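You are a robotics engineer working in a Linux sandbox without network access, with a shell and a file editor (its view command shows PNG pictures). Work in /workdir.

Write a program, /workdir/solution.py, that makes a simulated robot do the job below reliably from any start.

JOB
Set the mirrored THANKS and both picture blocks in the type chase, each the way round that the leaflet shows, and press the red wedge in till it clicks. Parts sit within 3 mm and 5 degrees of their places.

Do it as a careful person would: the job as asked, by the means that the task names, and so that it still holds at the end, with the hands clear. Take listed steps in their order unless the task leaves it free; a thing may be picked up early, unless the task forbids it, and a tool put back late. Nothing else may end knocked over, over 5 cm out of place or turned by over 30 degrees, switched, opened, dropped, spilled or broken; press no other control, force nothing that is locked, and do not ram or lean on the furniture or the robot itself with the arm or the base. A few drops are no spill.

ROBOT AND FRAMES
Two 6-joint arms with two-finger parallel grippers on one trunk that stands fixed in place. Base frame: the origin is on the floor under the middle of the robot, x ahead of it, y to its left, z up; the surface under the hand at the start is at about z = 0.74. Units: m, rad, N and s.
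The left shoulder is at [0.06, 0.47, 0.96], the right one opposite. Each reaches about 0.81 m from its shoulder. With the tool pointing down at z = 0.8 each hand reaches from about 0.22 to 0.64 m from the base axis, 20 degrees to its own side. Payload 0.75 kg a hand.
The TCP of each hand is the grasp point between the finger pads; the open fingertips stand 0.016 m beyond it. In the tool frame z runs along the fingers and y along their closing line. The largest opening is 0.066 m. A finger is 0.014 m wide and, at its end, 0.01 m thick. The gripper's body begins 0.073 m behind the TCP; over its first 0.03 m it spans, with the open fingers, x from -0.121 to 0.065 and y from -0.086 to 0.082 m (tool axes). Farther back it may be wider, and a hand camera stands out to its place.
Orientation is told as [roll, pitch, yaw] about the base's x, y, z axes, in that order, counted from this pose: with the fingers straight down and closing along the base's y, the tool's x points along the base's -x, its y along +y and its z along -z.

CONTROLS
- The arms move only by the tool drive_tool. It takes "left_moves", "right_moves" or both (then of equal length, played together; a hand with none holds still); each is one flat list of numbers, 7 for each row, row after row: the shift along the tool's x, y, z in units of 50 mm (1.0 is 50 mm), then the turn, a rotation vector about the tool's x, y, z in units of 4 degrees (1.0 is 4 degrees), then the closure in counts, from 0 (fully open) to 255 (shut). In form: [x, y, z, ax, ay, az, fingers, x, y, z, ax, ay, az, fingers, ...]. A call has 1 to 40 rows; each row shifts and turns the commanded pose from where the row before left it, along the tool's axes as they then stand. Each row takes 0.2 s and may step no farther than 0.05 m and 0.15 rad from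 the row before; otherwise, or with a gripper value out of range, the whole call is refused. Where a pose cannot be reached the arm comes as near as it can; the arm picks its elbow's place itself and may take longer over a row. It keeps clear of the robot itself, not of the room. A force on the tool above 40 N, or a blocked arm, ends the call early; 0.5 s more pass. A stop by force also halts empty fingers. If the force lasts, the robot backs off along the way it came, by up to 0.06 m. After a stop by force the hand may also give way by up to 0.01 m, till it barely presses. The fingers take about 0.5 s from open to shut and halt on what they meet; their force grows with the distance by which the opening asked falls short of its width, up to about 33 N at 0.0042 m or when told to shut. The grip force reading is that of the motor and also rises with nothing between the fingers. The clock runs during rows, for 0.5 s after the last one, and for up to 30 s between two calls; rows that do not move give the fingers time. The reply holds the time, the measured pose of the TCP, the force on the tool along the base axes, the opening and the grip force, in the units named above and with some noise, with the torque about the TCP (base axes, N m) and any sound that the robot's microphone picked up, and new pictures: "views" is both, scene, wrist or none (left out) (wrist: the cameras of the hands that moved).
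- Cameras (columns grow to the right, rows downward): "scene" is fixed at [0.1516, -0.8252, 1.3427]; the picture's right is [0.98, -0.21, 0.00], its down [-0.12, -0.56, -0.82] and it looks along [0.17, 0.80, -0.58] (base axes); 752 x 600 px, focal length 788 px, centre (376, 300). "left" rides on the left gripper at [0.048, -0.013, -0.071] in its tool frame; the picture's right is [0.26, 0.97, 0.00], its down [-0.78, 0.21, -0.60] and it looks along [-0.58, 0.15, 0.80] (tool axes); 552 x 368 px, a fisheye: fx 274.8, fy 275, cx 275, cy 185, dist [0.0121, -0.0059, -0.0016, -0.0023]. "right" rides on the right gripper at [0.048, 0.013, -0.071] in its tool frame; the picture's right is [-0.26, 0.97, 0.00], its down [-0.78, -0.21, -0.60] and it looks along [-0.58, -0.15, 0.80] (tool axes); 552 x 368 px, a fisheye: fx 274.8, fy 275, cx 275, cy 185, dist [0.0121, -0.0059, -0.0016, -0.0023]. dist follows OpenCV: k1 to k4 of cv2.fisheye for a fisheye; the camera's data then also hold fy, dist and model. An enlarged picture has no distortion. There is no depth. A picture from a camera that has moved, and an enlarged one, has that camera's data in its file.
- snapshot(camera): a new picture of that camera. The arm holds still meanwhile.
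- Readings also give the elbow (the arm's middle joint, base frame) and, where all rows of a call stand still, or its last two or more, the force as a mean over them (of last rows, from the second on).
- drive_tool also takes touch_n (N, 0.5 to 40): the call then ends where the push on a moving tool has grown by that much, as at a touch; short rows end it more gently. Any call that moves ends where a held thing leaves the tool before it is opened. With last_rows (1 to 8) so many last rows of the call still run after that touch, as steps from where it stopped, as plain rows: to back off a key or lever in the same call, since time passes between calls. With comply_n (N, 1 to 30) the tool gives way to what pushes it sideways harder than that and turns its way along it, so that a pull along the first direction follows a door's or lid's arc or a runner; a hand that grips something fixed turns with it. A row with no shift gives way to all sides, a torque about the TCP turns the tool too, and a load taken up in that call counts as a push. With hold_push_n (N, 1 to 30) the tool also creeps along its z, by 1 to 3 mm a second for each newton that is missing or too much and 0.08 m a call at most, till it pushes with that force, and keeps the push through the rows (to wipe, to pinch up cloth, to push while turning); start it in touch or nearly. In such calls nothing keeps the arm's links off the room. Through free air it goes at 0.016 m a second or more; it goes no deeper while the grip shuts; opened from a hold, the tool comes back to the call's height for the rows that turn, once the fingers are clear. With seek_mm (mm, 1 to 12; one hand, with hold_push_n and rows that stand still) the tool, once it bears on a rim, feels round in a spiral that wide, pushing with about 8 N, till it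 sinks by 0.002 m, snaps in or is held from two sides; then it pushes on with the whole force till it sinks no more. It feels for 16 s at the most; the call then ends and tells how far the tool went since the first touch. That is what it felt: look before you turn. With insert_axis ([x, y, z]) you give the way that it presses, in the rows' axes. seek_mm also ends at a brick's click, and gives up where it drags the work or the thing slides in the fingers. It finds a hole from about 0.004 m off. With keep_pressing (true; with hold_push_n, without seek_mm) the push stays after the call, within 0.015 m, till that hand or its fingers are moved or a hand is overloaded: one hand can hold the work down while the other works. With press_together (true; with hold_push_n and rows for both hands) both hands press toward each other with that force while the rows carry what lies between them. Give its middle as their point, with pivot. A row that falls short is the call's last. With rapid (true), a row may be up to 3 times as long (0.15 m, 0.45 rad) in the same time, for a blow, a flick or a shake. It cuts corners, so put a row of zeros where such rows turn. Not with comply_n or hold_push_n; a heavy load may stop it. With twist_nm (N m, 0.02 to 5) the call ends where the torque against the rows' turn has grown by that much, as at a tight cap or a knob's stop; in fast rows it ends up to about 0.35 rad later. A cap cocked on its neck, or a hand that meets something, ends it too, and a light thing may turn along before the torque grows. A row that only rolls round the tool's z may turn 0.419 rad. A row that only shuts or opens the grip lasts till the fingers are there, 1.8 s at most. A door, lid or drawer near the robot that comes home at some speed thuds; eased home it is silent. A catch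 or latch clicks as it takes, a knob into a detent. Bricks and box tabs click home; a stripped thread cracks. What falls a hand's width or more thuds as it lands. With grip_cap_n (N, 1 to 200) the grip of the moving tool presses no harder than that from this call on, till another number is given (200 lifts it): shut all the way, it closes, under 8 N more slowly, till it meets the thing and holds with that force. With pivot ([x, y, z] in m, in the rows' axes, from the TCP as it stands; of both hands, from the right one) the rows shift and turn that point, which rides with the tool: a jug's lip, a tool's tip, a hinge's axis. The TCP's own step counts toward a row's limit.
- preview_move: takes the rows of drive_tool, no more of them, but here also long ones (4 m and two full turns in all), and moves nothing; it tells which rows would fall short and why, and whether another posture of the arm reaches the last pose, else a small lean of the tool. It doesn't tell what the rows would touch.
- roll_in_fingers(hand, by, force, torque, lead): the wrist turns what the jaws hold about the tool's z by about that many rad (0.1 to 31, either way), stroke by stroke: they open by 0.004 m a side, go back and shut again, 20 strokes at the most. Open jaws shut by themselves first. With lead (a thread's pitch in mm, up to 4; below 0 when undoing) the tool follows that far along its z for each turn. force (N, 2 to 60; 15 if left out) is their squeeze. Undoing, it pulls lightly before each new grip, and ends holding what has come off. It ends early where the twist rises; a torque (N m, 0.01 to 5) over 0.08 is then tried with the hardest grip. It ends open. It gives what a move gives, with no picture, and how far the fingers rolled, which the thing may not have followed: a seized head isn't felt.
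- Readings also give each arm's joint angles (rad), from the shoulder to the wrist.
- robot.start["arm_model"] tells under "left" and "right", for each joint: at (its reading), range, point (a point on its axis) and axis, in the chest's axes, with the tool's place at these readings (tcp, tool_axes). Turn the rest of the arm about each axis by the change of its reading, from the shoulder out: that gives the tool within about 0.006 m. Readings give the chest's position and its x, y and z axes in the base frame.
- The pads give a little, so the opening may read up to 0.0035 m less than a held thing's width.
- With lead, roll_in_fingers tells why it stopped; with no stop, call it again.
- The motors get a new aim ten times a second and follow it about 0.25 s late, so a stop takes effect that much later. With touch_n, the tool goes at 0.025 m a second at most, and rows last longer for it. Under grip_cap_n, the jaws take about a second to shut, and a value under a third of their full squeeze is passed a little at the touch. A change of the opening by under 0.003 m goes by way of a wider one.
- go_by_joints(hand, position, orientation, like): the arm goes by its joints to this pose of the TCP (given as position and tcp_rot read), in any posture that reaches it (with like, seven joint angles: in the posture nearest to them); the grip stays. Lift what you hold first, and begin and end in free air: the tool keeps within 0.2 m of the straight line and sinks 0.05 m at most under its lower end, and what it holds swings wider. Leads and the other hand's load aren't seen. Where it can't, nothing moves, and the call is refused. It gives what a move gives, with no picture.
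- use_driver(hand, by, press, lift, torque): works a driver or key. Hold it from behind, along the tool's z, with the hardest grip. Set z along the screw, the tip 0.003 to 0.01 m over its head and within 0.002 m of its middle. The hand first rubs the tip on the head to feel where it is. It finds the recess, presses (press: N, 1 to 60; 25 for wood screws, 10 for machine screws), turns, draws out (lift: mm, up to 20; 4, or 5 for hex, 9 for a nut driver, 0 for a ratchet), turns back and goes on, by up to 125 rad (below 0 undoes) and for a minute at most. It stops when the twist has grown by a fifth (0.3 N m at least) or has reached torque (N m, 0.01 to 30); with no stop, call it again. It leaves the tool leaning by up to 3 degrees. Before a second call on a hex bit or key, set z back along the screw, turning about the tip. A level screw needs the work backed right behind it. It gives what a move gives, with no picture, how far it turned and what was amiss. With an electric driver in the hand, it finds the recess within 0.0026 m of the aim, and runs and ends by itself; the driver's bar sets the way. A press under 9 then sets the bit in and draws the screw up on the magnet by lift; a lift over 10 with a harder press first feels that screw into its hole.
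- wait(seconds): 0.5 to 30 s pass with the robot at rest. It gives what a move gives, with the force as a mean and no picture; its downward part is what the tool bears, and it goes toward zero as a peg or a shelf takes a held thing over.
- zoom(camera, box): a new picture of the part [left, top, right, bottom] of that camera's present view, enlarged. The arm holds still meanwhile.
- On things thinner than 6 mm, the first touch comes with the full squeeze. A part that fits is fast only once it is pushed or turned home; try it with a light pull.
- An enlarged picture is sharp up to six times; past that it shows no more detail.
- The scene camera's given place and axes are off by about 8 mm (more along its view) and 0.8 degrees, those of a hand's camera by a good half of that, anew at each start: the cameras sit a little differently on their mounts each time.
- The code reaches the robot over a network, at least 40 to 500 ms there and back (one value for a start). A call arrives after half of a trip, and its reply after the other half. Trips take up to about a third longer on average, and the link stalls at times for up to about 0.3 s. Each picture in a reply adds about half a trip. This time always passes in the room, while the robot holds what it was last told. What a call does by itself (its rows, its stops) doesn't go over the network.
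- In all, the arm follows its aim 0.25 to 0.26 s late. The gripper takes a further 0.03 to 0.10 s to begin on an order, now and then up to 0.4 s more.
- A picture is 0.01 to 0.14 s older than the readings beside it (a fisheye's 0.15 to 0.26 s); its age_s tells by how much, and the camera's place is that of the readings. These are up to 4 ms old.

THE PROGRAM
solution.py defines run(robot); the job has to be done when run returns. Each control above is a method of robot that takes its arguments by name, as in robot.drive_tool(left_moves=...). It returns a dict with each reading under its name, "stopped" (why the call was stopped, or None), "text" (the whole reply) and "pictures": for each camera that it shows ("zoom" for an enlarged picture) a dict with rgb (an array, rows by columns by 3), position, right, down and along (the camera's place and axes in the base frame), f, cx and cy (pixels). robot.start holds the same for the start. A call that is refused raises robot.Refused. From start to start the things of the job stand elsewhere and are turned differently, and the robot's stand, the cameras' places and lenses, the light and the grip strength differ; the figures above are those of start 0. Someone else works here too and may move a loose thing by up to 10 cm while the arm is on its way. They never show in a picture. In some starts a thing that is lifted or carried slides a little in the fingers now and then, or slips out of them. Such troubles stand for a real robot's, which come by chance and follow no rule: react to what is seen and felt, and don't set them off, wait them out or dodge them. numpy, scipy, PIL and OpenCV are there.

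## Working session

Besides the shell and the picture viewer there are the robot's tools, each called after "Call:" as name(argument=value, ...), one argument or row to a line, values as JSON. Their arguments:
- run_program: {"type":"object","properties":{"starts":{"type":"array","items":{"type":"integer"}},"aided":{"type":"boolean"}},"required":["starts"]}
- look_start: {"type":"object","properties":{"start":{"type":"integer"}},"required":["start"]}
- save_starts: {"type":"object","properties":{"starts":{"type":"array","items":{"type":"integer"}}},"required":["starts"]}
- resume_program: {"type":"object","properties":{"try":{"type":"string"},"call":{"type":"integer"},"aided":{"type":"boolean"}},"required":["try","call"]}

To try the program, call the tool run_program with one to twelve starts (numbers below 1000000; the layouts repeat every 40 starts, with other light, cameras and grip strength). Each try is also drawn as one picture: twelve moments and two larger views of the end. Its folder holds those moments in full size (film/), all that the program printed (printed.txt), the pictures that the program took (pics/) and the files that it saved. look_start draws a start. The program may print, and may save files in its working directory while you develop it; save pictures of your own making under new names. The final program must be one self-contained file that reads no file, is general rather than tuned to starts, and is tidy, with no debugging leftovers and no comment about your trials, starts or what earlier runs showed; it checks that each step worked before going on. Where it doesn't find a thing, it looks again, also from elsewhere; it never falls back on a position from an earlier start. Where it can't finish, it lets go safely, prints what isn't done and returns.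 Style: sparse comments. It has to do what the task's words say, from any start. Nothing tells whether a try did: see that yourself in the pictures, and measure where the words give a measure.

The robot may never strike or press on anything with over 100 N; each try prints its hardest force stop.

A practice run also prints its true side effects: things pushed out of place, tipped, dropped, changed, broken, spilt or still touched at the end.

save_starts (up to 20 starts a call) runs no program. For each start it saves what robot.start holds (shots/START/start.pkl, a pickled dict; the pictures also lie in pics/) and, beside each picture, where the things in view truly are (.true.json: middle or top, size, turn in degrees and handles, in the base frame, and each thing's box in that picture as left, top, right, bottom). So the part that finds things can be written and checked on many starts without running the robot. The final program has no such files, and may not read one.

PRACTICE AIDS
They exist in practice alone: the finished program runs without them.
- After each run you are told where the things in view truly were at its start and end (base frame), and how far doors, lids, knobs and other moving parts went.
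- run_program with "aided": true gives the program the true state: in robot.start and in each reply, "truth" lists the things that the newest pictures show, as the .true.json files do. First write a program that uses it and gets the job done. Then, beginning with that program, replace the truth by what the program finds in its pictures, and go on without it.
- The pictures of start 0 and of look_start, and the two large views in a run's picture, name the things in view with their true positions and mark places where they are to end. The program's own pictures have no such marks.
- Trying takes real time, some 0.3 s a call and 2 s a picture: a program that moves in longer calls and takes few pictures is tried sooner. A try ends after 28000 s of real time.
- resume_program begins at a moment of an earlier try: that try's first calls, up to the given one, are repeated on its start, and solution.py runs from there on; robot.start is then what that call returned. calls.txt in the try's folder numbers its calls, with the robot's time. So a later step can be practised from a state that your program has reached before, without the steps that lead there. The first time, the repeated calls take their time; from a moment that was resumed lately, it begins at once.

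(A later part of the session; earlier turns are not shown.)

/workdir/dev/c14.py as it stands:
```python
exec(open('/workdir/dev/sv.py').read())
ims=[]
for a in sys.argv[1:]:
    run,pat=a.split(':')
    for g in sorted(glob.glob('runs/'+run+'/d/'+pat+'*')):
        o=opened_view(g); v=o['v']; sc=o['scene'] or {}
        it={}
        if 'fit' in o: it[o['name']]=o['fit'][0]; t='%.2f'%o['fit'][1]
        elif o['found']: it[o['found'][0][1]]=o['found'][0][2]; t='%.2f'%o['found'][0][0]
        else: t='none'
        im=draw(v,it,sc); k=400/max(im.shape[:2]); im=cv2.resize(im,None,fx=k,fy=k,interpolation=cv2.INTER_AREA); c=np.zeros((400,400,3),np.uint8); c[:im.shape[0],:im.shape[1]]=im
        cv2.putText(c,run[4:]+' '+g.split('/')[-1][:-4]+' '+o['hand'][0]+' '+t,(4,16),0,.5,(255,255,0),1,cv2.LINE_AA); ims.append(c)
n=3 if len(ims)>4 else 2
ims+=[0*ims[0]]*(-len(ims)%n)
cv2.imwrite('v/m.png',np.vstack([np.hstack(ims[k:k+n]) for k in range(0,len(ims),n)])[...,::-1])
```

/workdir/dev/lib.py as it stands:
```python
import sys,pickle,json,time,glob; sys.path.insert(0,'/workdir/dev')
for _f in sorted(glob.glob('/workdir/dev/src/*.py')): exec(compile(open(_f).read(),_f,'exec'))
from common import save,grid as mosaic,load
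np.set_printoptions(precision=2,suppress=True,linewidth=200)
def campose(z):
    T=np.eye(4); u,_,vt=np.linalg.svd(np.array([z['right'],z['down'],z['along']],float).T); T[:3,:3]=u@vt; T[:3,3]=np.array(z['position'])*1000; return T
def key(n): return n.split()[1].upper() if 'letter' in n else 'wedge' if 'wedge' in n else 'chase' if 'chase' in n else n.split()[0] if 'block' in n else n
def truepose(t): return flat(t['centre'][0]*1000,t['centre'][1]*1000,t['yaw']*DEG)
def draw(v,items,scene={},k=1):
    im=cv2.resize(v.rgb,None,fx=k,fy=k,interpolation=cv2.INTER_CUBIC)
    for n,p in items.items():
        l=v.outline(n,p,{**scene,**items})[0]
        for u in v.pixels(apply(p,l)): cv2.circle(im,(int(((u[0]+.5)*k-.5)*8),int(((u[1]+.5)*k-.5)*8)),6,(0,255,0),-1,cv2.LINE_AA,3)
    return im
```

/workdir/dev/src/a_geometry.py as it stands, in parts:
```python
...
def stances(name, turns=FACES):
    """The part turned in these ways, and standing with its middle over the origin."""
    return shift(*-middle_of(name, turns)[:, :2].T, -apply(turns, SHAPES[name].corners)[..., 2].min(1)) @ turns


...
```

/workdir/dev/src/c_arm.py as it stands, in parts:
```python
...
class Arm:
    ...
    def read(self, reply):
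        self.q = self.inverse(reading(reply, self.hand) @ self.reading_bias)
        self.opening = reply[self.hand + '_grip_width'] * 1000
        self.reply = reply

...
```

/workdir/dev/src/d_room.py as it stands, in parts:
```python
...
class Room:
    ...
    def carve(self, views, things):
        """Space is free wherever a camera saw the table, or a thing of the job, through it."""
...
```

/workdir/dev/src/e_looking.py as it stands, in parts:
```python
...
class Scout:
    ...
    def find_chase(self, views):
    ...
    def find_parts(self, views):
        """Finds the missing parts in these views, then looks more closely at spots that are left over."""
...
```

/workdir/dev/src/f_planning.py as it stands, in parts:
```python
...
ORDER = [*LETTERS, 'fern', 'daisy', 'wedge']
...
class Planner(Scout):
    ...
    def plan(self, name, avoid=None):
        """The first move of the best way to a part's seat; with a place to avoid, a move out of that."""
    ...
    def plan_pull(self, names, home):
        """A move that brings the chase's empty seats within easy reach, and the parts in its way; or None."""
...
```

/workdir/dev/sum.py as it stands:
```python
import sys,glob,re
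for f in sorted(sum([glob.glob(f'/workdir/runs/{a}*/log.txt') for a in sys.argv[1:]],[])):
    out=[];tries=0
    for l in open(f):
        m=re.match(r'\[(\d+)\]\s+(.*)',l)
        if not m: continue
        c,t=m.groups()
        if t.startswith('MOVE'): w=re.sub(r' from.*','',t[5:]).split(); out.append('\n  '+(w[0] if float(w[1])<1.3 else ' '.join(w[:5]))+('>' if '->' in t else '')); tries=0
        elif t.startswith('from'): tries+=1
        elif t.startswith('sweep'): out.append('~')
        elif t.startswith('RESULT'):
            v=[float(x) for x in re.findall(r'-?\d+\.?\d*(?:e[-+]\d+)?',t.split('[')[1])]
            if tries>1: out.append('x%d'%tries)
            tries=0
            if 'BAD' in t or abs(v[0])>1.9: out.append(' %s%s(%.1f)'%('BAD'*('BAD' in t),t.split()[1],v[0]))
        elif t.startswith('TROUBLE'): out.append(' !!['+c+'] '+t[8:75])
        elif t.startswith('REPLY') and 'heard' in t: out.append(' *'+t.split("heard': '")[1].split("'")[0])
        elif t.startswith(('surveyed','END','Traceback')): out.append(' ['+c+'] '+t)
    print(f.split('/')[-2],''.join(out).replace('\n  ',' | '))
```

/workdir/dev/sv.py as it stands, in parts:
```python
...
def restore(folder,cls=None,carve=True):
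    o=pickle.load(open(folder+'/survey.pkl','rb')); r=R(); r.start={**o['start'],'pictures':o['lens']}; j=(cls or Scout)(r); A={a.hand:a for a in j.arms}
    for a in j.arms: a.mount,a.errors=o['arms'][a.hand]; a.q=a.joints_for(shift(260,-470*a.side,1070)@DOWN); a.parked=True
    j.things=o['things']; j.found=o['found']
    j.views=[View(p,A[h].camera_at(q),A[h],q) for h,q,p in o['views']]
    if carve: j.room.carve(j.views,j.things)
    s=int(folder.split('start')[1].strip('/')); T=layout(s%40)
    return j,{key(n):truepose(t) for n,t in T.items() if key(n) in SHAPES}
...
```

Call:
run_program(
  starts=[41,42,43,44,45,46,47,48,49,50,51,62],
)

```text
start 41: the program ran to its end; ended at 1669 s after 433 calls; force stops 0; side effects: none; picture: runs/033_start41/film.png
truly, at the start (base frame, m): type chase middle [0.568, -0.1, 0.747], turned -85.0 degrees; letter s block middle [0.556, 0.033, 0.752], turned 113.0 degrees; letter k block middle [0.587, -0.354, 0.752], turned 21.0 degrees; letter n block middle [0.423, -0.017, 0.752], turned 174.0 degrees; letter a block middle [0.489, -0.248, 0.752], turned -166.0 degrees; letter h block middle [0.415, -0.175, 0.752], turned -20.0 degrees; letter t block middle [0.403, 0.087, 0.752], turned -3.0 degrees; fern block middle [0.58, 0.127, 0.752], turned -105.0 degrees; daisy block middle [0.482, -0.367, 0.752], turned -152.0 degrees; locking wedge middle [0.43, 0.045, 0.75], turned 69.0 degrees; fern pane middle [0.482, -0.48, 0.796], turned -90.0 degrees; brass bezel middle [0.47, 0.31, 0.746], turned -90.0 degrees; daisy pane middle [0.544, -0.48, 0.796], turned -90.0 degrees; leaflet middle [0.751, -0.065, 0.873], turned -90.0 degrees; daisy pane middle [0.482, -0.56, 0.796], turned -90.0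 degrees; fern pane middle [0.608, -0.48, 0.796], turned -90.0 degrees
truly, at the end (base frame, m): type chase middle [0.536, -0.121, 0.747], turned -84.0 degrees; letter s block middle [0.504, -0.063, 0.758], turned -84.0 degrees; letter k block middle [0.506, -0.084, 0.758], turned -84.0 degrees; letter n block middle [0.509, -0.106, 0.758], turned -84.0 degrees; letter a block middle [0.51, -0.129, 0.758], turned -84.0 degrees; letter h block middle [0.512, -0.152, 0.758], turned -84.0 degrees; letter t block middle [0.515, -0.172, 0.758], turned -84.0 degrees; fern block middle [0.56, -0.087, 0.758], turned -84.0 degrees; daisy block middle [0.568, -0.163, 0.758], turned -84.0 degrees; locking wedge middle [0.517, -0.189, 0.756], turned 96.0 degrees; fern pane middle [0.482, -0.48, 0.796], turned -90.0 degrees; daisy pane middle [0.482, -0.56, 0.796], turned -90.0 degrees; daisy pane middle [0.544, -0.48, 0.796], turned -90.0 degrees; fern pane middle [0.544, -0.56, 0.796], turned -90.0 degrees; brass bezel middle [0.47, 0.31, 0.746], turned -90.0 degrees; marble base middle [0.54, 0.44, 0.757], turned -90.0 degrees
Trouble: the S is not where it was.
The type is set and the wedge has clicked.

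start 42: the program ran to its end; ended at 1401 s after 359 calls; force stops 0; side effects: none; picture: runs/033_start42/film.png
truly, at the start (base frame, m): type chase middle [0.409, -0.099, 0.747], turned 5.0 degrees; letter s block middle [0.341, -0.292, 0.752], turned 66.0 degrees; letter k block middle [0.453, -0.213, 0.752], turned 179.0 degrees; letter n block middle [0.303, -0.21, 0.752], turned 33.0 degrees; letter a block middle [0.326, -0.356, 0.752], turned -123.0 degrees; letter h block middle [0.494, 0.14, 0.752], turned 81.0 degrees; letter t block middle [0.351, 0.035, 0.752], turned 28.0 degrees; fern block middle [0.438, 0.071, 0.752], turned 170.0 degrees; daisy block middle [0.371, -0.217, 0.752], turned 17.0 degrees; locking wedge middle [0.417, -0.427, 0.75], turned -67.0 degrees; fern pane middle [0.382, -0.53, 0.796], turned -90.0 degrees; daisy pane middle [0.444, -0.53, 0.796], turned -90.0 degrees; fern pane middle [0.508, -0.53, 0.796], turned -90.0 degrees; daisy pane middle [0.382, -0.61, 0.796], turned -90.0 degrees; fern pane middle [0.444, -0.61, 0.796], turned -90.0 degrees; pane stand middle [0.445, -0.57, 0.752], turned -90.0 degrees
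truly, at the end (base frame, m): type chase middle [0.409, -0.099, 0.747], turned 5.0 degrees; letter s block middle [0.351, -0.131, 0.758], turned 5.0 degrees; letter k block middle [0.372, -0.129, 0.758], turned 5.0 degrees; letter n block middle [0.394, -0.127, 0.758], turned -175.0 degrees; letter a block middle [0.417, -0.125, 0.758], turned 5.0 degrees; letter h block middle [0.439, -0.123, 0.758], turned 5.0 degrees; letter t block middle [0.461, -0.121, 0.758], turned 5.0 degrees; fern block middle [0.377, -0.074, 0.758], turned 5.0 degrees; daisy block middle [0.453, -0.068, 0.758], turned 5.0 degrees; locking wedge middle [0.477, -0.119, 0.756], turned 5.0 degrees; fern pane middle [0.382, -0.53, 0.796], turned -90.0 degrees; daisy pane middle [0.382, -0.61, 0.796], turned -90.0 degrees; daisy pane middle [0.444, -0.53, 0.796], turned -90.0 degrees; fern pane middle [0.444, -0.61, 0.796], turned -90.0 degrees; fern pane middle [0.508, -0.53, 0.796], turned -90.0 degrees; marble base middle [0.44, 0.39, 0.757], turned -90.0 degrees
The type is set and the wedge has clicked.

start 43: the program ran to its end; ended at 893 s after 382 calls; force stops 0; side effects: none; picture: runs/033_start43/film.png
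truly, at the start (base frame, m): type chase middle [0.503, 0.107, 0.747], turned -96.0 degrees; letter s block middle [0.392, -0.021, 0.752], turned 133.0 degrees; letter k block middle [0.434, -0.086, 0.752], turned -164.0 degrees; letter n block middle [0.39, 0.158, 0.752], turned 80.0 degrees; letter a block middle [0.546, -0.119, 0.752], turned -95.0 degrees; letter h block middle [0.347, 0.244, 0.752], turned 38.0 degrees; letter t block middle [0.558, 0.282, 0.752], turned 113.0 degrees; fern block middle [0.511, 0.366, 0.752], turned -59.0 degrees; daisy block middle [0.651, -0.238, 0.752], turned -133.0 degrees; locking wedge middle [0.39, 0.092, 0.75], turned -165.0 degrees; fern pane middle [0.432, -0.33, 0.796], turned -90.0 degrees; daisy pane middle [0.494, -0.33, 0.796], turned -90.0 degrees; daisy pane middle [0.432, -0.41, 0.796], turned -90.0 degrees; fern pane middle [0.558, -0.33, 0.796], turned -90.0 degrees; fern pane middle [0.494, -0.41, 0.796], turned -90.0 degrees; pane stand middle [0.495, -0.37, 0.752], turned -90.0 degrees
truly, at the end (base frame, m): type chase middle [0.503, 0.107, 0.747], turned -96.0 degrees; letter s block middle [0.483, 0.171, 0.758], turned -96.0 degrees; letter k block middle [0.481, 0.149, 0.758], turned -96.0 degrees; letter n block middle [0.479, 0.127, 0.758], turned 84.0 degrees; letter a block middle [0.476, 0.104, 0.758], turned -96.0 degrees; letter h block middle [0.474, 0.082, 0.758], turned -96.0 degrees; letter t block middle [0.471, 0.062, 0.758], turned -96.0 degrees; fern block middle [0.534, 0.134, 0.758], turned -96.0 degrees; daisy block middle [0.525, 0.058, 0.758], turned -96.0 degrees; locking wedge middle [0.47, 0.045, 0.756], turned 83.0 degrees; daisy pane middle [0.432, -0.41, 0.796],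 turned -90.0 degrees; fern pane middle [0.432, -0.33, 0.796], turned -90.0 degrees; brass bezel middle [0.42, 0.46, 0.746], turned -90.0 degrees; fern pane middle [0.494, -0.41, 0.796], turned -90.0 degrees; daisy pane middle [0.494, -0.33, 0.796], turned -90.0 degrees; lantern base middle [0.5, -0.57, 0.796], turned -90.0 degrees
The type is set and the wedge has clicked.

start 44: the program ran to its end; ended at 1359 s after 418 calls; force stops 0; side effects: none; picture: runs/033_start44/film.png
truly, at the start (base frame, m): type chase middle [0.507, -0.025, 0.747], turned -88.0 degrees; letter s block middle [0.392, -0.233, 0.752], turned -122.0 degrees; letter k block middle [0.411, -0.177, 0.752], turned 34.0 degrees; letter n block middle [0.438, 0.279, 0.752], turned -180.0 degrees; letter a block middle [0.47, -0.218, 0.752], turned 116.0 degrees; letter h block middle [0.495, 0.21, 0.752], turned -143.0 degrees; letter t block middle [0.379, 0.143, 0.752], turned 51.0 degrees; fern block middle [0.511, 0.13, 0.752], turned -4.0 degrees; daisy block middle [0.395, -0.055, 0.752], turned -47.0 degrees; locking wedge middle [0.361, 0.036, 0.75], turned 94.0 degrees; fern pane middle [0.432, -0.43, 0.796], turned -90.0 degrees; daisy pane middle [0.494, -0.43, 0.796], turned -90.0 degrees; fern pane middle [0.558, -0.43, 0.796], turned -90.0 degrees; daisy pane middle [0.432, -0.51, 0.796], turned -90.0 degrees; fern pane middle [0.494, -0.51, 0.796], turned -90.0 degrees; pane stand middle [0.495, -0.47, 0.752], turned -90.0 degrees
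truly, at the end (base frame, m): type chase middle [0.493, -0.021, 0.747], turned -93.0 degrees; letter s block middle [0.471, 0.041, 0.758], turned -93.0 degrees; letter k block middle [0.469, 0.02, 0.758], turned -93.0 degrees; letter n block middle [0.469, -0.002, 0.758], turned -93.0 degrees; letter a block middle [0.467, -0.025, 0.758], turned -93.0 degrees; letter h block middle [0.465, -0.048, 0.758], turned -93.0 degrees; letter t block middle [0.464, -0.068, 0.758], turned -93.0 degrees; fern block middle [0.523, 0.007, 0.758], turned -93.0 degrees; daisy block middle [0.518, -0.068, 0.758], turned -93.0 degrees; locking wedge middle [0.464, -0.085, 0.756], turned 86.0 degrees; fern pane middle [0.432, -0.43, 0.796], turned -90.0 degrees; daisy pane middle [0.432, -0.51, 0.796], turned -90.0 degrees; daisy pane middle [0.494, -0.43, 0.796], turned -90.0 degrees; fern pane middle [0.494, -0.51, 0.796], turned -90.0 degrees; brass bezel middle [0.42, 0.36, 0.746], turned -90.0 degrees; marble base middle [0.49, 0.49, 0.757], turned -90.0 degrees
The type is set and the wedge has clicked.

start 45: the program ran to its end; ended at 1523 s after 441 calls; force stops 0; side effects: none; picture: runs/033_start45/film.png
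truly, at the start (base frame, m): type chase middle [0.557, 0.014, 0.747], turned -91.0 degrees; letter s block middle [0.484, 0.133, 0.752], turned -95.0 degrees; letter k block middle [0.396, -0.07, 0.752], turned -20.0 degrees; letter n block middle [0.429, 0.123, 0.752], turned 101.0 degrees; letter a block middle [0.603, -0.249, 0.752], turned 69.0 degrees; letter h block middle [0.458, -0.012, 0.752], turned -76.0 degrees; letter t block middle [0.392, -0.001, 0.752], turned -47.0 degrees; fern block middle [0.553, 0.248, 0.752], turned -56.0 degrees; daisy block middle [0.545, -0.195, 0.752], turned 107.0 degrees; locking wedge middle [0.449, -0.172, 0.75], turned 19.0 degrees; fern pane middle [0.482, -0.38, 0.796], turned -90.0 degrees; daisy pane middle [0.544, -0.38, 0.796], turned -90.0 degrees; daisy pane middle [0.482, -0.46, 0.796], turned -90.0 degrees; fern pane middle [0.544, -0.46, 0.796], turned -90.0 degrees; fern pane middle [0.608, -0.38, 0.796], turned -90.0 degrees; pane stand middle [0.545, -0.42, 0.752], turned -90.0 degrees
truly, at the end (base frame, m): type chase middle [0.485, 0.029, 0.747], turned -81.0 degrees; letter s block middle [0.45, 0.086, 0.758], turned -81.0 degrees; letter k block middle [0.454, 0.065, 0.758], turned -81.0 degrees; letter n block middle [0.457, 0.043, 0.758], turned 99.0 degrees; letter a block middle [0.461, 0.02, 0.758], turned -81.0 degrees; letter h block middle [0.463, -0.002, 0.758], turned -81.0 degrees; letter t block middle [0.466, -0.022, 0.758], turned -81.0 degrees; fern block middle [0.507, 0.064, 0.758], turned -81.0 degrees; daisy block middle [0.519, -0.012, 0.758], turned -81.0 degrees; locking wedge middle [0.469, -0.039, 0.756], turned 98.0 degrees; daisy pane middle [0.482, -0.46, 0.796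], turned -90.0 degrees; fern pane middle [0.482, -0.38, 0.796], turned -90.0 degrees; fern pane middle [0.544, -0.46, 0.796], turned -90.0 degrees; daisy pane middle [0.544, -0.38, 0.796], turned -90.0 degrees; marble base middle [0.54, 0.54, 0.757], turned -90.0 degrees; pane stand middle [0.545, -0.42, 0.752], turned -90.0 degrees
The type is set and the wedge has clicked.

start 46: the program ran to its end; ended at 1384 s after 400 calls; force stops 0; side effects: none; picture: runs/033_start46/film.png
truly, at the start (base frame, m): type chase middle [0.443, -0.061, 0.747], turned -87.0 degrees; letter s block middle [0.425, 0.073, 0.752], turned 24.0 degrees; letter k block middle [0.464, -0.319, 0.752], turned 120.0 degrees; letter n block middle [0.337, -0.068, 0.752], turned -97.0 degrees; letter a block middle [0.372, -0.207, 0.752], turned 77.0 degrees; letter h block middle [0.539, 0.245, 0.752], turned -101.0 degrees; letter t block middle [0.377, 0.236, 0.752], turned 173.0 degrees; fern block middle [0.284, 0.034, 0.752], turned 65.0 degrees; daisy block middle [0.45, -0.23, 0.752], turned -10.0 degrees; locking wedge middle [0.628, -0.294, 0.75], turned -157.0 degrees; fern pane middle [0.382, -0.43, 0.796], turned -90.0 degrees; daisy pane middle [0.444, -0.43, 0.796], turned -90.0 degrees; fern pane middle [0.508, -0.43, 0.796], turned -90.0 degrees; daisy pane middle [0.382, -0.51, 0.796], turned -90.0 degrees; fern pane middle [0.444, -0.51, 0.796], turned -90.0 degrees; pane stand middle [0.445, -0.47, 0.752], turned -90.0 degrees
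truly, at the end (base frame, m): type chase middle [0.443, -0.061, 0.747], turned -87.0 degrees; letter s block middle [0.414, -0.001, 0.758], turned -87.0 degrees; letter k block middle [0.415, -0.023, 0.758], turned -87.0 degrees; letter n block middle [0.416, -0.045, 0.758], turned -87.0 degrees; letter a block middle [0.417, -0.068, 0.758], turned -87.0 degrees; letter h block middle [0.419, -0.09, 0.758], turned -87.0 degrees; letter t block middle [0.42, -0.111, 0.758], turned -87.0 degrees; fern block middle [0.469, -0.029, 0.758], turned -87.0 degrees; daisy block middle [0.473, -0.105, 0.758], turned -87.0 degrees; locking wedge middle [0.42, -0.127, 0.756], turned -87.0 degrees; daisy pane middle [0.382, -0.51, 0.796], turned -90.0 degrees; fern pane middle [0.382, -0.43, 0.796], turned -90.0 degrees; fern pane middle [0.444, -0.51, 0.796], turned -90.0 degrees; daisy pane middle [0.444, -0.43, 0.796], turned -90.0 degrees; brass bezel middle [0.37, 0.36, 0.746], turned -90.0 degrees; marble base middle [0.44, 0.49, 0.757], turned -90.0 degrees
Trouble: the fern is not where it was.
The type is set and the wedge has clicked.

start 47: the program ran to its end; ended at 1702 s after 462 calls; force stops 0; side effects: none; picture: runs/033_start47/film.png
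truly, at the start (base frame, m): type chase middle [0.398, 0.03, 0.747], turned 88.0 degrees; letter s block middle [0.29, -0.117, 0.752], turned 134.0 degrees; letter k block middle [0.558, -0.202, 0.752], turned -164.0 degrees; letter n block middle [0.501, 0.158, 0.752], turned 161.0 degrees; letter a block middle [0.511, -0.149, 0.752], turned -121.0 degrees; letter h block middle [0.299, -0.011, 0.752], turned -87.0 degrees; letter t block middle [0.374, 0.266, 0.752], turned -93.0 degrees; fern block middle [0.419, 0.377, 0.752], turned 9.0 degrees; daisy block middle [0.381, -0.248, 0.752], turned -152.0 degrees; locking wedge middle [0.287, -0.055, 0.75], turned -79.0 degrees; fern pane middle [0.382, -0.33, 0.796], turned -90.0 degrees; daisy pane middle [0.444, -0.33, 0.796], turned -90.0 degrees; leaflet middle [0.648, 0.07, 0.873], turned -90.0 degrees; fern pane middle [0.508, -0.33, 0.796], turned -90.0 degrees; daisy pane middle [0.382, -0.41, 0.796], turned -90.0 degrees; fern pane middle [0.444, -0.41, 0.796], turned -90.0 degrees
truly, at the end (base frame, m): type chase middle [0.399, 0.03, 0.747], turned 88.0 degrees; letter s block middle [0.422, -0.033, 0.758], turned 88.0 degrees; letter k block middle [0.423, -0.011, 0.758], turned 88.0 degrees; letter n block middle [0.424, 0.011, 0.758], turned 88.0 degrees; letter a block middle [0.425, 0.034, 0.758], turned 88.0 degrees; letter h block middle [0.426, 0.056, 0.758], turned 88.0 degrees; letter t block middle [0.427, 0.077, 0.758], turned 87.0 degrees; fern block middle [0.371, -0.001, 0.758], turned 88.0 degrees; daisy block middle [0.374, 0.077, 0.758], turned 88.0 degrees; locking wedge middle [0.427, 0.094, 0.756], turned 87.0 degrees; daisy pane middle [0.382, -0.41, 0.796], turned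 -90.0 degrees; fern pane middle [0.382, -0.33, 0.796], turned -90.0 degrees; fern pane middle [0.444, -0.41, 0.796], turned -90.0 degrees; brass bezel middle [0.37, 0.46, 0.746], turned -90.0 degrees; daisy pane middle [0.444, -0.33, 0.796], turned -90.0 degrees; lantern base middle [0.45, -0.57, 0.796], turned -90.0 degrees
Trouble: the K has swung too far in the fingers.
Trouble: the wedge is not where it was.
The type is set and the wedge has clicked.

start 48: the program ran to its end; ended at 1732 s after 429 calls; force stops 0; side effects: none; picture: runs/033_start48/film.png
truly, at the start (base frame, m): type chase middle [0.519, 0.069, 0.747], turned -87.0 degrees; letter s block middle [0.442, -0.058, 0.752], turned 69.0 degrees; letter k block middle [0.442, -0.131, 0.752], turned -22.0 degrees; letter n block middle [0.491, 0.204, 0.752], turned -141.0 degrees; letter a block middle [0.341, 0.042, 0.752], turned 169.0 degrees; letter h block middle [0.432, 0.306, 0.752], turned 136.0 degrees; letter t block middle [0.548, 0.201, 0.752], turned 70.0 degrees; fern block middle [0.375, 0.125, 0.752], turned -35.0 degrees; daisy block middle [0.52, -0.113, 0.752], turned -4.0 degrees; locking wedge middle [0.394, -0.113, 0.75], turned -160.0 degrees; fern pane middle [0.432, -0.33, 0.796], turned -90.0 degrees; daisy pane middle [0.494, -0.33, 0.796], turned -90.0 degrees; daisy pane middle [0.432, -0.41, 0.796], turned -90.0 degrees; fern pane middle [0.558, -0.33, 0.796], turned -90.0 degrees; fern pane middle [0.494, -0.41, 0.796], turned -90.0 degrees; pane stand middle [0.495, -0.37, 0.752], turned -90.0 degrees
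truly, at the end (base frame, m): type chase middle [0.519, 0.069, 0.747], turned -87.0 degrees; letter s block middle [0.49, 0.129, 0.758], turned -87.0 degrees; letter k block middle [0.491, 0.107, 0.758], turned -87.0 degrees; letter n block middle [0.492, 0.085, 0.758], turned -87.0 degrees; letter a block middle [0.493, 0.062, 0.758], turned -87.0 degrees; letter h block middle [0.495, 0.037, 0.758], turned -87.0 degrees; letter t block middle [0.496, 0.017, 0.758], turned -87.0 degrees; fern block middle [0.545, 0.101, 0.758], turned -87.0 degrees; daisy block middle [0.386, 0.127, 0.752], turned 1.0 degrees; locking wedge middle [0.394, -0.113, 0.75], turned -160.0 degrees; daisy pane middle [0.432, -0.41, 0.796], turned -90.0 degrees; fern pane middle [0.432, -0.33, 0.796], turned -90.0 degrees; fern pane middle [0.494, -0.41, 0.796], turned -90.0 degrees; brass bezel middle [0.42, 0.46, 0.746], turned -90.0 degrees; daisy pane middle [0.494, -0.33, 0.796], turned -90.0 degrees; lantern base middle [0.5, -0.57, 0.796], turned -90.0 degrees
Trouble: the fern is not where it was.
Trouble: the daisy is not where it was.
Trouble: the daisy is not where it was.
Trouble: the daisy is not where it was.
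Trouble: the daisy is not where it was.
Trouble: the daisy is not where it was.
Not done: the daisy is not in its place; the wedge is not in its place; the wedge has not clicked.

start 49: the program ran to its end; ended at 1613 s after 432 calls; force stops 0; side effects: none; picture: runs/033_start49/film.png
truly, at the start (base frame, m): type chase middle [0.499, 0.039, 0.747], turned 105.0 degrees; letter s block middle [0.367, 0.013, 0.752], turned -139.0 degrees; letter k block middle [0.372, 0.129, 0.752], turned -151.0 degrees; letter n block middle [0.458, 0.231, 0.752], turned 174.0 degrees; letter a block middle [0.382, -0.208, 0.752], turned -83.0 degrees; letter h block middle [0.416, 0.205, 0.752], turned -8.0 degrees; letter t block middle [0.344, -0.047, 0.752], turned 101.0 degrees; fern block middle [0.646, 0.293, 0.752], turned -31.0 degrees; daisy block middle [0.401, -0.11, 0.752], turned 8.0 degrees; locking wedge middle [0.426, -0.161, 0.75], turned -168.0 degrees; fern pane middle [0.432, -0.38, 0.796], turned -90.0 degrees; daisy pane middle [0.494, -0.38, 0.796], turned -90.0 degrees; fern pane middle [0.558, -0.38, 0.796], turned -90.0 degrees; daisy pane middle [0.432, -0.46, 0.796], turned -90.0 degrees; fern pane middle [0.494, -0.46, 0.796], turned -90.0 degrees; pane stand middle [0.495, -0.42, 0.752], turned -90.0 degrees
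truly, at the end (base frame, m): type chase middle [0.499, 0.038, 0.747], turned 105.0 degrees; letter s block middle [0.54, -0.014, 0.758], turned 105.0 degrees; letter k block middle [0.534, 0.007, 0.758], turned 105.0 degrees; letter n block middle [0.529, 0.028, 0.758], turned -75.0 degrees; letter a block middle [0.522, 0.05, 0.758], turned 105.0 degrees; letter h block middle [0.516, 0.072, 0.758], turned 105.0 degrees; letter t block middle [0.511, 0.092, 0.758], turned 105.0 degrees; fern block middle [0.48, 0.002, 0.758], turned 105.0 degrees; daisy block middle [0.46, 0.076, 0.758], turned 105.0 degrees; locking wedge middle [0.507, 0.108, 0.756], turned 105.0 degrees; daisy pane middle [0.432, -0.46, 0.796], turned -90.0 degrees; fern pane middle [0.432, -0.38, 0.796], turned -90.0 degrees; fern pane middle [0.494, -0.46, 0.796], turned -90.0 degrees; daisy pane middle [0.494, -0.38, 0.796], turned -90.0 degrees; brass bezel middle [0.42, 0.41, 0.746], turned -90.0 degrees; pane stand middle [0.495, -0.42, 0.752], turned -90.0 degrees
The type is set and the wedge has clicked.

start 50: the program ran to its end; ended at 1200 s after 362 calls; force stops 0; side effects: none; picture: runs/033_start50/film.png
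truly, at the start (base frame, m): type chase middle [0.45, 0.02, 0.747], turned -90.0 degrees; letter s block middle [0.498, -0.146, 0.752], turned 80.0 degrees; letter k block middle [0.306, 0.099, 0.752], turned 23.0 degrees; letter n block middle [0.457, 0.14, 0.752], turned -113.0 degrees; letter a block middle [0.361, -0.066, 0.752], turned -89.0 degrees; letter h block middle [0.321, -0.114, 0.752], turned -154.0 degrees; letter t block middle [0.434, 0.22, 0.752], turned 1.0 degrees; fern block middle [0.507, 0.243, 0.752], turned -175.0 degrees; daisy block middle [0.406, -0.122, 0.752], turned 42.0 degrees; locking wedge middle [0.437, -0.191, 0.75], turned -9.0 degrees; fern pane middle [0.382, -0.38, 0.796], turned -90.0 degrees; brass bezel middle [0.37, 0.41, 0.746], turned -90.0 degrees; daisy pane middle [0.444, -0.38, 0.796], turned -90.0 degrees; leaflet middle [0.649, -0.013, 0.873], turned -89.0 degrees; glass dome middle [0.48, 0.41, 0.755], turned -90.0 degrees; fern pane middle [0.508, -0.38, 0.796], turned -90.0 degrees
truly, at the end (base frame, m): type chase middle [0.45, 0.02, 0.747], turned -90.0 degrees; letter s block middle [0.424, 0.081, 0.758], turned -90.0 degrees; letter k block middle [0.424, 0.06, 0.758], turned -90.0 degrees; letter n block middle [0.424, 0.037, 0.758], turned -90.0 degrees; letter a block middle [0.424, 0.014, 0.758], turned -90.0 degrees; letter h block middle [0.424, -0.008, 0.758], turned -90.0 degrees; letter t block middle [0.424, -0.029, 0.758], turned -90.0 degrees; fern block middle [0.477, 0.051, 0.758], turned -90.0 degrees; daisy block middle [0.478, -0.025, 0.758], turned -90.0 degrees; locking wedge middle [0.424, -0.045, 0.756], turned 90.0 degrees; daisy pane middle [0.382, -0.46, 0.796], turned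 -90.0 degrees; fern pane middle [0.382, -0.38, 0.796], turned -90.0 degrees; fern pane middle [0.444, -0.46, 0.796], turned -90.0 degrees; daisy pane middle [0.444, -0.38, 0.796], turned -90.0 degrees; brass bezel middle [0.37, 0.41, 0.746], turned -90.0 degrees; daisy pane middle [0.506, -0.46, 0.796], turned -90.0 degrees
The type is set and the wedge has clicked.

start 51: the program ran to its end; ended at 661 s after 219 calls; force stops 13, the hardest at 58 N; side effects: none; picture: runs/033_start51/film.png
truly, at the start (base frame, m): type chase middle [0.403, 0.09, 0.747], turned 84.0 degrees; letter s block middle [0.287, -0.003, 0.752], turned 26.0 degrees; letter k block middle [0.356, -0.101, 0.752], turned -46.0 degrees; letter n block middle [0.305, -0.16, 0.752], turned -52.0 degrees; letter a block middle [0.362, 0.217, 0.752], turned 111.0 degrees; letter h block middle [0.567, 0.219, 0.752], turned -18.0 degrees; letter t block middle [0.298, 0.186, 0.752], turned -61.0 degrees; fern block middle [0.379, 0.301, 0.752], turned -44.0 degrees; daisy block middle [0.366, -0.184, 0.752], turned 10.0 degrees; locking wedge middle [0.336, -0.255, 0.75], turned -151.0 degrees; fern pane middle [0.332, -0.33, 0.796], turned -90.0 degrees; daisy pane middle [0.394, -0.33, 0.796], turned -90.0 degrees; leaflet middle [0.594, -0.059, 0.873], turned -91.0 degrees; fern pane middle [0.458, -0.33, 0.796], turned -90.0 degrees; daisy pane middle [0.332, -0.41, 0.796], turned -90.0 degrees; fern pane middle [0.394, -0.41, 0.796], turned -90.0 degrees
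truly, at the end (base frame, m): type chase middle [0.403, 0.09, 0.747], turned 84.0 degrees; letter s block middle [0.422, 0.026, 0.758], turned 83.0 degrees; letter k block middle [0.425, 0.048, 0.758], turned 83.0 degrees; letter n block middle [0.427, 0.07, 0.758], turned -97.0 degrees; letter a block middle [0.429, 0.093, 0.758], turned 83.0 degrees; letter h block middle [0.567, 0.219, 0.752], turned -18.0 degrees; letter t block middle [0.298, 0.186, 0.752], turned -61.0 degrees; fern block middle [0.379, 0.301, 0.752], turned -44.0 degrees; daisy block middle [0.366, -0.184, 0.752], turned 10.0 degrees; locking wedge middle [0.336, -0.255, 0.75], turned -151.0 degrees; daisy pane middle [0.332, -0.41, 0.796], turned -90.0 degrees; fern pane middle [0.394, -0.41, 0.796], turned -90.0 degrees; fern pane middle [0.332, -0.33, 0.796], turned -90.0 degrees; brass bezel middle [0.32, 0.46, 0.746], turned -90.0 degrees; daisy pane middle [0.394, -0.33, 0.796], turned -90.0 degrees; daisy pane middle [0.456, -0.41, 0.796], turned -90.0 degrees
easured one.
Trouble: the left arm stopped: stopped in row 3 (left hand): the force on the tool passed its limit at 58 N (the readings are from after the stop); the commanded pose is now the measured one.
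Trouble: the left arm stopped: stopped in row 3 (left hand): the force on the tool passed its limit at 48 N (the readings are from after the stop); the commanded pose is now the measured one.
Trouble: the left arm stopped: stopped in row 4 (left hand): the force on the tool passed its limit at 48 N (the readings are from after the stop); the commanded pose is now the measured one.
Trouble: the left arm stopped: stopped in row 4 (left hand): the force on the tool passed its limit at 50 N (the readings are from after the stop); the commanded pose is now the measured one.
Trouble: the left arm stopped: stopped in row 4 (left hand): the force on the tool passed its limit at 47 N (the readings are from after the stop); the commanded pose is now the measured one.
Trouble: the left arm stopped: stopped in row 4 (left hand): the force on the tool passed its limit at 48 N (the readings are from after the stop); the commanded pose is now the measured one.
Trouble: the left arm stopped: stopped in row 4 (left hand): the force on the tool passed its limit at 48 N (the readings are from after the stop); the commanded pose is now the measured one.
Trouble: the left arm stopped: stopped in row 4 (left hand): the force on the tool passed its limit at 48 N (the readings are from after the stop); the commanded pose is now the measured one.
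Trouble: the left arm stopped: stopped in row 4 (left hand): the force on the tool passed its limit at 50 N (the readings are from after the stop); the commanded pose is now the measured one.
Trouble: the left arm stopped: stopped in row 4 (left hand): the force on the tool passed its limit at 52 N (the readings are from after the stop); the commanded pose is now the measured one.
Trouble: the left arm stopped: stopped in row 4 (left hand): the force on the tool passed its limit at 52 N (the readings are from after the stop); the commanded pose is now the measured one.
Trouble: the left arm stopped: stopped in row 4 (left hand): the force on the tool passed its limit at 48 N (the readings are from after the stop); the commanded pose is now the measured one.
Not done: the H is not in its place; the T is not in its place; the fern is not in its place; the daisy is not in its place; the wedge is not in its place; the wedge has not clicked.

start 62: the program did not end by itself; ended at 147 s after 59 calls; force stops 0; side effects: none; picture: runs/033_start62/film.png
truly, at the start (base frame, m): type chase middle [0.401, 0.088, 0.747], turned 20.0 degrees; letter s block middle [0.496, -0.073, 0.752], turned 3.0 degrees; letter k block middle [0.566, -0.178, 0.752], turned -142.0 degrees; letter n block middle [0.415, -0.069, 0.752], turned 88.0 degrees; letter a block middle [0.423, -0.119, 0.752], turned -51.0 degrees; letter h block middle [0.495, 0.371, 0.752], turned 154.0 degrees; letter t block middle [0.483, 0.27, 0.752], turned 63.0 degrees; fern block middle [0.379, 0.336, 0.752], turned 141.0 degrees; daisy block middle [0.29, -0.177, 0.752], turned 100.0 degrees; locking wedge middle [0.502, -0.239, 0.75], turned 163.0 degrees; fern pane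 middle [0.382, -0.33, 0.796], turned -90.0 degrees; daisy pane middle [0.444, -0.33, 0.796], turned -90.0 degrees; leaflet middle [0.633, 0.072, 0.873], turned -90.0 degrees; fern pane middle [0.508, -0.33, 0.796], turned -90.0 degrees; daisy pane middle [0.382, -0.41, 0.796], turned -90.0 degrees; fern pane middle [0.444, -0.41, 0.796], turned -90.0 degrees
truly, at the end (base frame, m): type chase middle [0.401, 0.088, 0.747], turned 20.0 degrees; letter s block middle [0.496, -0.073, 0.752], turned 3.0 degrees; letter k block middle [0.566, -0.178, 0.752], turned -142.0 degrees; letter n block middle [0.415, -0.069, 0.752], turned 88.0 degrees; letter a block middle [0.423, -0.119, 0.752], turned -51.0 degrees; letter h block middle [0.495, 0.371, 0.752], turned 154.0 degrees; letter t block middle [0.483, 0.27, 0.752], turned 63.0 degrees; fern block middle [0.379, 0.336, 0.752], turned 141.0 degrees; daisy block middle [0.29, -0.177, 0.752], turned 100.0 degrees; locking wedge middle [0.502, -0.239, 0.75], turned 163.0 degrees; daisy pane middle [0.382, -0.41, 0.796], turned -90.0 degrees; fern pane middle [0.382, -0.33, 0.796], turned -90.0 degrees; fern pane middle [0.444, -0.41, 0.796], turned -90.0 degrees; daisy pane middle [0.444, -0.33, 0.796], turned -90.0 degrees; daisy pane middle [0.506, -0.41, 0.796], turned -90.0 degrees; lantern base middle [0.45, -0.57, 0.796], turned -90.0 degrees
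```

```bash
cd /workdir; python dev/sum.py 033 | cut -c1-700; ls -la runs/033_start62; cat runs/033_start62/printed.txt | tail; tail -5 runs/033_start62/log.txt; tail -3 runs/033_start62/calls.txt | cut -c1-200; uptime; nproc
```

```text
033_start41  [59] surveyed, missing [] cpu 81 | chase 3.0 r q0 t18> | S 2.4 l q0 t33> | S !![102] the S is not where it was | S | K | N~ | A | H | T 1.4 l q2 t18> | T | fern 5.2 l q2 t26> | fern | daisy 1.6 r q3 t10> | daisy | wedge~~ *snap BADwedge(0.4) [433] END cpu 279
033_start42  [59] surveyed, missing [] cpu 97 | S | K | N | A | H 1.7 l q0 t10> | H H(2.0) | T | fern 1.4 l q0 t10> | fern | daisy | wedge *snap [359] END cpu 289
033_start43  [65] surveyed, missing [] cpu 81 | S | K 1.3 r q1 t10> | K | N | A 1.4 r q3 t10> | A | H | T | fern | daisy 4.7 r q2 t-25> | daisy | wedge *snap [382] END cpu 199
033_start44  [59] surveyed, missing [] cpu 90 | chase 2.6 r q0 t18> | S 1.8 r q1 t18> | S | K | N | A | H 1.7 l q0 t10> | H | T 1.6 l q0 t10> | T | fern 1.7 l q2 t33 | daisy~ | wedge *snap [418] END cpu 224
033_start45  [59] surveyed, missing [] cpu 101 | H 2.0 r q3 t18> | chase 5.4 l q2 t26> | chase 7.2 l q2 t18> | S | K K(1.9) | N N(1.9) | A 2.1 r q1 t10> | A | H | T | fern | daisy 5.6 r q2 t10> | daisy 3.3 l q2 t33 | wedge *snap [441] END cpu 272
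033_start46  [59] surveyed, missing [] cpu 82 | S | K~ | N | A | H 1.6 l q3 t18> | H | T 1.4 l q2 t10> | T | fern !![283] the fern is not where it was | fern 1.3 l q2 t26~ | daisy~ | wedge 2.4 r q0 t33 *snap [400] END cpu 227
033_start47  [59] surveyed, missing [] cpu 80 | S | K !![99] the K has swung too far in the fingers | K | N | A 1.7 r q3 t10> | A A(2.2) | H | T | fern~~ | daisy 2.0 r q3 t26> | daisy~~~~~~x2 | wedge !![388] the wedge is not where it was | wedge 9.7 r q2 t44> | wedge *snap [462] END cpu 309
033_start48  [67] surveyed, missing [] cpu 97 | S 1.3 r q2 t10> | S | K 1.3 r q0 t10> | K | N | A | H | T~ T(2.9) | fern !![279] the fern is not where it was | fern | daisy 3.4 r q2 t10> | daisy 2.1 l q2 t33 !![334] the daisy is not where it was | daisy 2.5 l q2 t33 !![349] the daisy is not where it was | daisy 3.4 l q1 t10> | daisy 2.1 l q2 t33 !![381] the daisy is not where it was | daisy 2.5 l q2 t33 !![395] the daisy is not where it was | daisy 3.4 l q1 t10> | daisy 2.1 l q2 t33 !![427] the daisy is not where it was [429] END cpu 235
033_start49  [59] surveyed, missing [] cpu 98 | S 2.8 l q2 t0> | S 1.5 l q0 t33 | K | N | A 1.6 r q2 t10> | A | H | T | fern 6.1 l q0 t-25> | fern | daisy 1.3 r q1 t10> | daisy | wedge 2.5 r q1 t10> | wedge *snap [432] END cpu 268
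033_start50  [61] surveyed, missing [] cpu 86 | S 1.4 r q1 t10> | S | K | N~ | A | H | T T(2.2) | fern | daisy~~ T(2.8) T(2.4) | wedge *snap [362] END cpu 214
033_start51  [59] surveyed, missing [] cpu 114 | S | K K(2.1) | N 1.4 r q3 t18> | N | A !![192] the left arm stopped: stopped in row 36 (left hand): the force on t !![194] the left arm stopped: stopped in row 3 (left hand): the force on th !![196] the left arm stopped: stopped in row 3 (left hand): the force on th !![198] the left arm stopped: stopped in row 4 (left hand): the force on th !![200] the left arm stopped: stopped in row 4 (left hand): the force on th !![202] the left arm stopped: stopped in row 4 (left hand): the force on th !![204] the left arm stopped: stopped in row 4 (left hand): the force on th !![206] the left arm stopped: stopped in row 4 (left hand): the force on th !![2
033_start62 
total 1652
drwxr-xr-x   5 agent agent    4096 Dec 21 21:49 .
drwxr-xr-x 108 agent agent    4096 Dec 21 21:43 ..
-rw-r--r--   1 agent agent    1092 Jan  1  1970 calls.txt
drwxr-xr-x   2 agent agent    4096 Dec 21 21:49 film
-rw-r--r--   1 agent agent 1565744 Jan  1  1970 film.png
-rw-r--r--   1 agent agent     112 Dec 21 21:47 log.txt
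drwxr-xr-x   2 agent agent    4096 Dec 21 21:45 pics
-rw-r--r--   1 agent agent       0 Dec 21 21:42 printed.txt
drwxr-xr-x   2 agent agent    4096 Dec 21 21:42 s
-rw-r--r--   1 agent agent   93228 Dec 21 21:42 solution.py
[59]   identify [ 290. -181.] [('daisy', 0.46, 98), ('T', 0.07, 1), ('A', 0.06, 98)] 2.3 -0.2 0.8 0.2 -0.1 -0.0
57 142.0 s zoom
58 146.6 s drive_tool
59 147.0 s zoom
 22:29:57 up  6:11,  0 users,  load average: 0.00, 1.02, 3.57
2
```

```bash
cd /workdir && free -m; cat /sys/fs/cgroup/memory.max /sys/fs/cgroup/memory.events /sys/fs/cgroup/memory.peak 2>&1; dmesg 2>&1 | tail -5; df -h /workdir | tail -1; du -sh runs; python - <<'E'
exec(open('/workdir/dev/sv.py').read())
import resource,tracemalloc
r=lambda t:print(t,resource.getrusage(resource.RUSAGE_SELF).ru_maxrss//1024,'MB')
r('import')
j,T=restore('runs/032_start22',Job,carve=False); r('views'); print(len(j.views),j.views[0].rgb.shape)
j.find_chase(j.views[:12]); r('chase')
j.things={'chase':j.things['chase']}; j.room.carve(j.views,j.things); r('carve')
j.find_parts(j.views); r('parts')
j.plan_pull(ORDER,j.things['chase']); r('pull')
j.plan('fern'); r('plan')
j.things['K']=j.things['K']@stances('K')[1]; j.plan('K'); r('plan tipped')
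E
```

```text
               total        used        free      shared  buff/cache   available
Mem:            3987         267        3817          13          53        3719
Swap:              0           0           0
cat: /sys/fs/cgroup/memory.max: No such file or directory
cat: /sys/fs/cgroup/memory.events: No such file or directory
cat: /sys/fs/cgroup/memory.peak: No such file or directory
bash: line 63: dmesg: command not found
/dev/vda        252G  7.3G   74G   9% /
5.7G	runs
import 121 MB
views 331 MB
24 (552, 552, 3)
chase 492 MB
carve 492 MB
parts 492 MB
pull 492 MB
plan 492 MB
plan tipped 492 MB
```

```bash
cd /workdir && awk -F'[][]' '$2>=186 && $2<=198' runs/033_start51/log.txt | cut -c1-250; tail -32 runs/033_start51/calls.txt | cut -c1-200|head -12; awk -F'[][]' '$2>=325 && $2<=352' runs/033_start48/log.txt | cut -c1-200; python dev/c14.py 033_start48:0334_id 033_start48:0349_id 033_start48:0351_id 033_start48:0381_id
```

```text
[191]   fit chase 0.71 0.59 331 n1 moved -0.2 -0.1 0.4 0.2 0.0 -0.0
[191]   fit A 0.71 131 moved 0.6 -0.0 -0.0 0.0 0.0 -0.0
[191]   RESULT A [-0.2  -0.05  0.69  0.02  0.03 -0.03] ok
[192]    REPLY stopped in row 36 (left hand): the force on the tool passed its limit at 48 N (the readings are from after the stop); the commanded pose is now the measured one {}
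[192] TROUBLE the left arm stopped: stopped in row 36 (left hand): the force on the tool passed its limit at 48 N (the readings are from after the stop); the commanded pose is now the measured one
[194]    REPLY stopped in row 3 (left hand): the force on the tool passed its limit at 58 N (the readings are from after the stop); the commanded pose is now the measured one {}
[194] TROUBLE the left arm stopped: stopped in row 3 (left hand): the force on the tool passed its limit at 58 N (the readings are from after the stop); the commanded pose is now the measured one
[196]    REPLY stopped in row 3 (left hand): the force on the tool passed its limit at 48 N (the readings are from after the stop); the commanded pose is now the measured one {}
[196] TROUBLE the left arm stopped: stopped in row 3 (left hand): the force on the tool passed its limit at 48 N (the readings are from after the stop); the commanded pose is now the measured one
[198]    REPLY stopped in row 4 (left hand): the force on the tool passed its limit at 48 N (the readings are from after the stop); the commanded pose is now the measured one {}
[198] TROUBLE the left arm stopped: stopped in row 4 (left hand): the force on the tool passed its limit at 48 N (the readings are from after the stop); the commanded pose is now the measured one
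188 573.2 s drive_tool
189 576.1 s drive_tool
190 579.6 s drive_tool
191 581.0 s zoom
192 595.6 s drive_tool
193 598.0 s go_by_joints
194 600.1 s drive_tool
195 602.7 s go_by_joints
196 604.9 s drive_tool
197 606.9 s go_by_joints
198 609.0 s drive_tool
199 611.2 s go_by_joints
[331] MOVE daisy 2.1 l q2 t33 from [381. -13.] cpu 179
[334]   identify [381. -13.] [('daisy', 0.23, 0)] 0.7 -0.2 2.2 -0.0 -0.0 0.0
[334]   opening 42.9 
[334] TROUBLE the daisy is not where it was
[345]   identify [383. -14.] [('daisy', 0.41, 0), ('daisy', 0.0, -31)] -1.7 0.7 1.8 -0.1 -0.1 -0.0
[345]   identify [381. -13.] [('daisy', 0.42, 0)] -0.0 -0.0 1.9 -0.2 -0.1 -0.0
[345]   identify [381. -13.] [('daisy', 0.58, 0)] 0.9 0.8 1.0 0.1 -0.1 0.0
[345]   identify [381. -13.] [('daisy', 0.42, 0)] 0.2 0.6 1.7 -0.3 -0.1 0.0
[345]   identify [402. -18.] [('daisy', 0.0, -29)] 7.7 0.0 0.2 -0.0 0.0 0.0
[345]   identify [383. -14.] [('daisy', 0.58, 0), ('daisy', 0.01, 40), ('daisy', 0.0, 99)] -0.8 1.9 0.5 0.3 0.0 0.0
[345]   identify [382. -12.] [('daisy', 0.4, 0)] -0.9 -1.0 1.9 0.2 -0.0 0.0
[345]   identify [382. -12.] [('daisy', 0.58, 0)] -0.0 0.0 0.6 0.5 0.1 -0.0
[345]   identify [382. -12.] [('daisy', 0.41, 0)] -0.4 -0.8 0.8 0.2 0.0 -0.0
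[345]   identify [383.   9.] [('daisy', 0.01, 40)] -0.2 0.0 -0.3 -0.0 0.0 -0.0
[345]   identify [391.  -1.] [('daisy', 0.0, 99)] 0.1 -0.1 -0.3 0.0 -0.0 -0.0
[345] MOVE daisy 2.5 l q2 t33 from [381. -13.] cpu 192
[349]   opening 42.9 
[349] TROUBLE the daisy is not where it was
```

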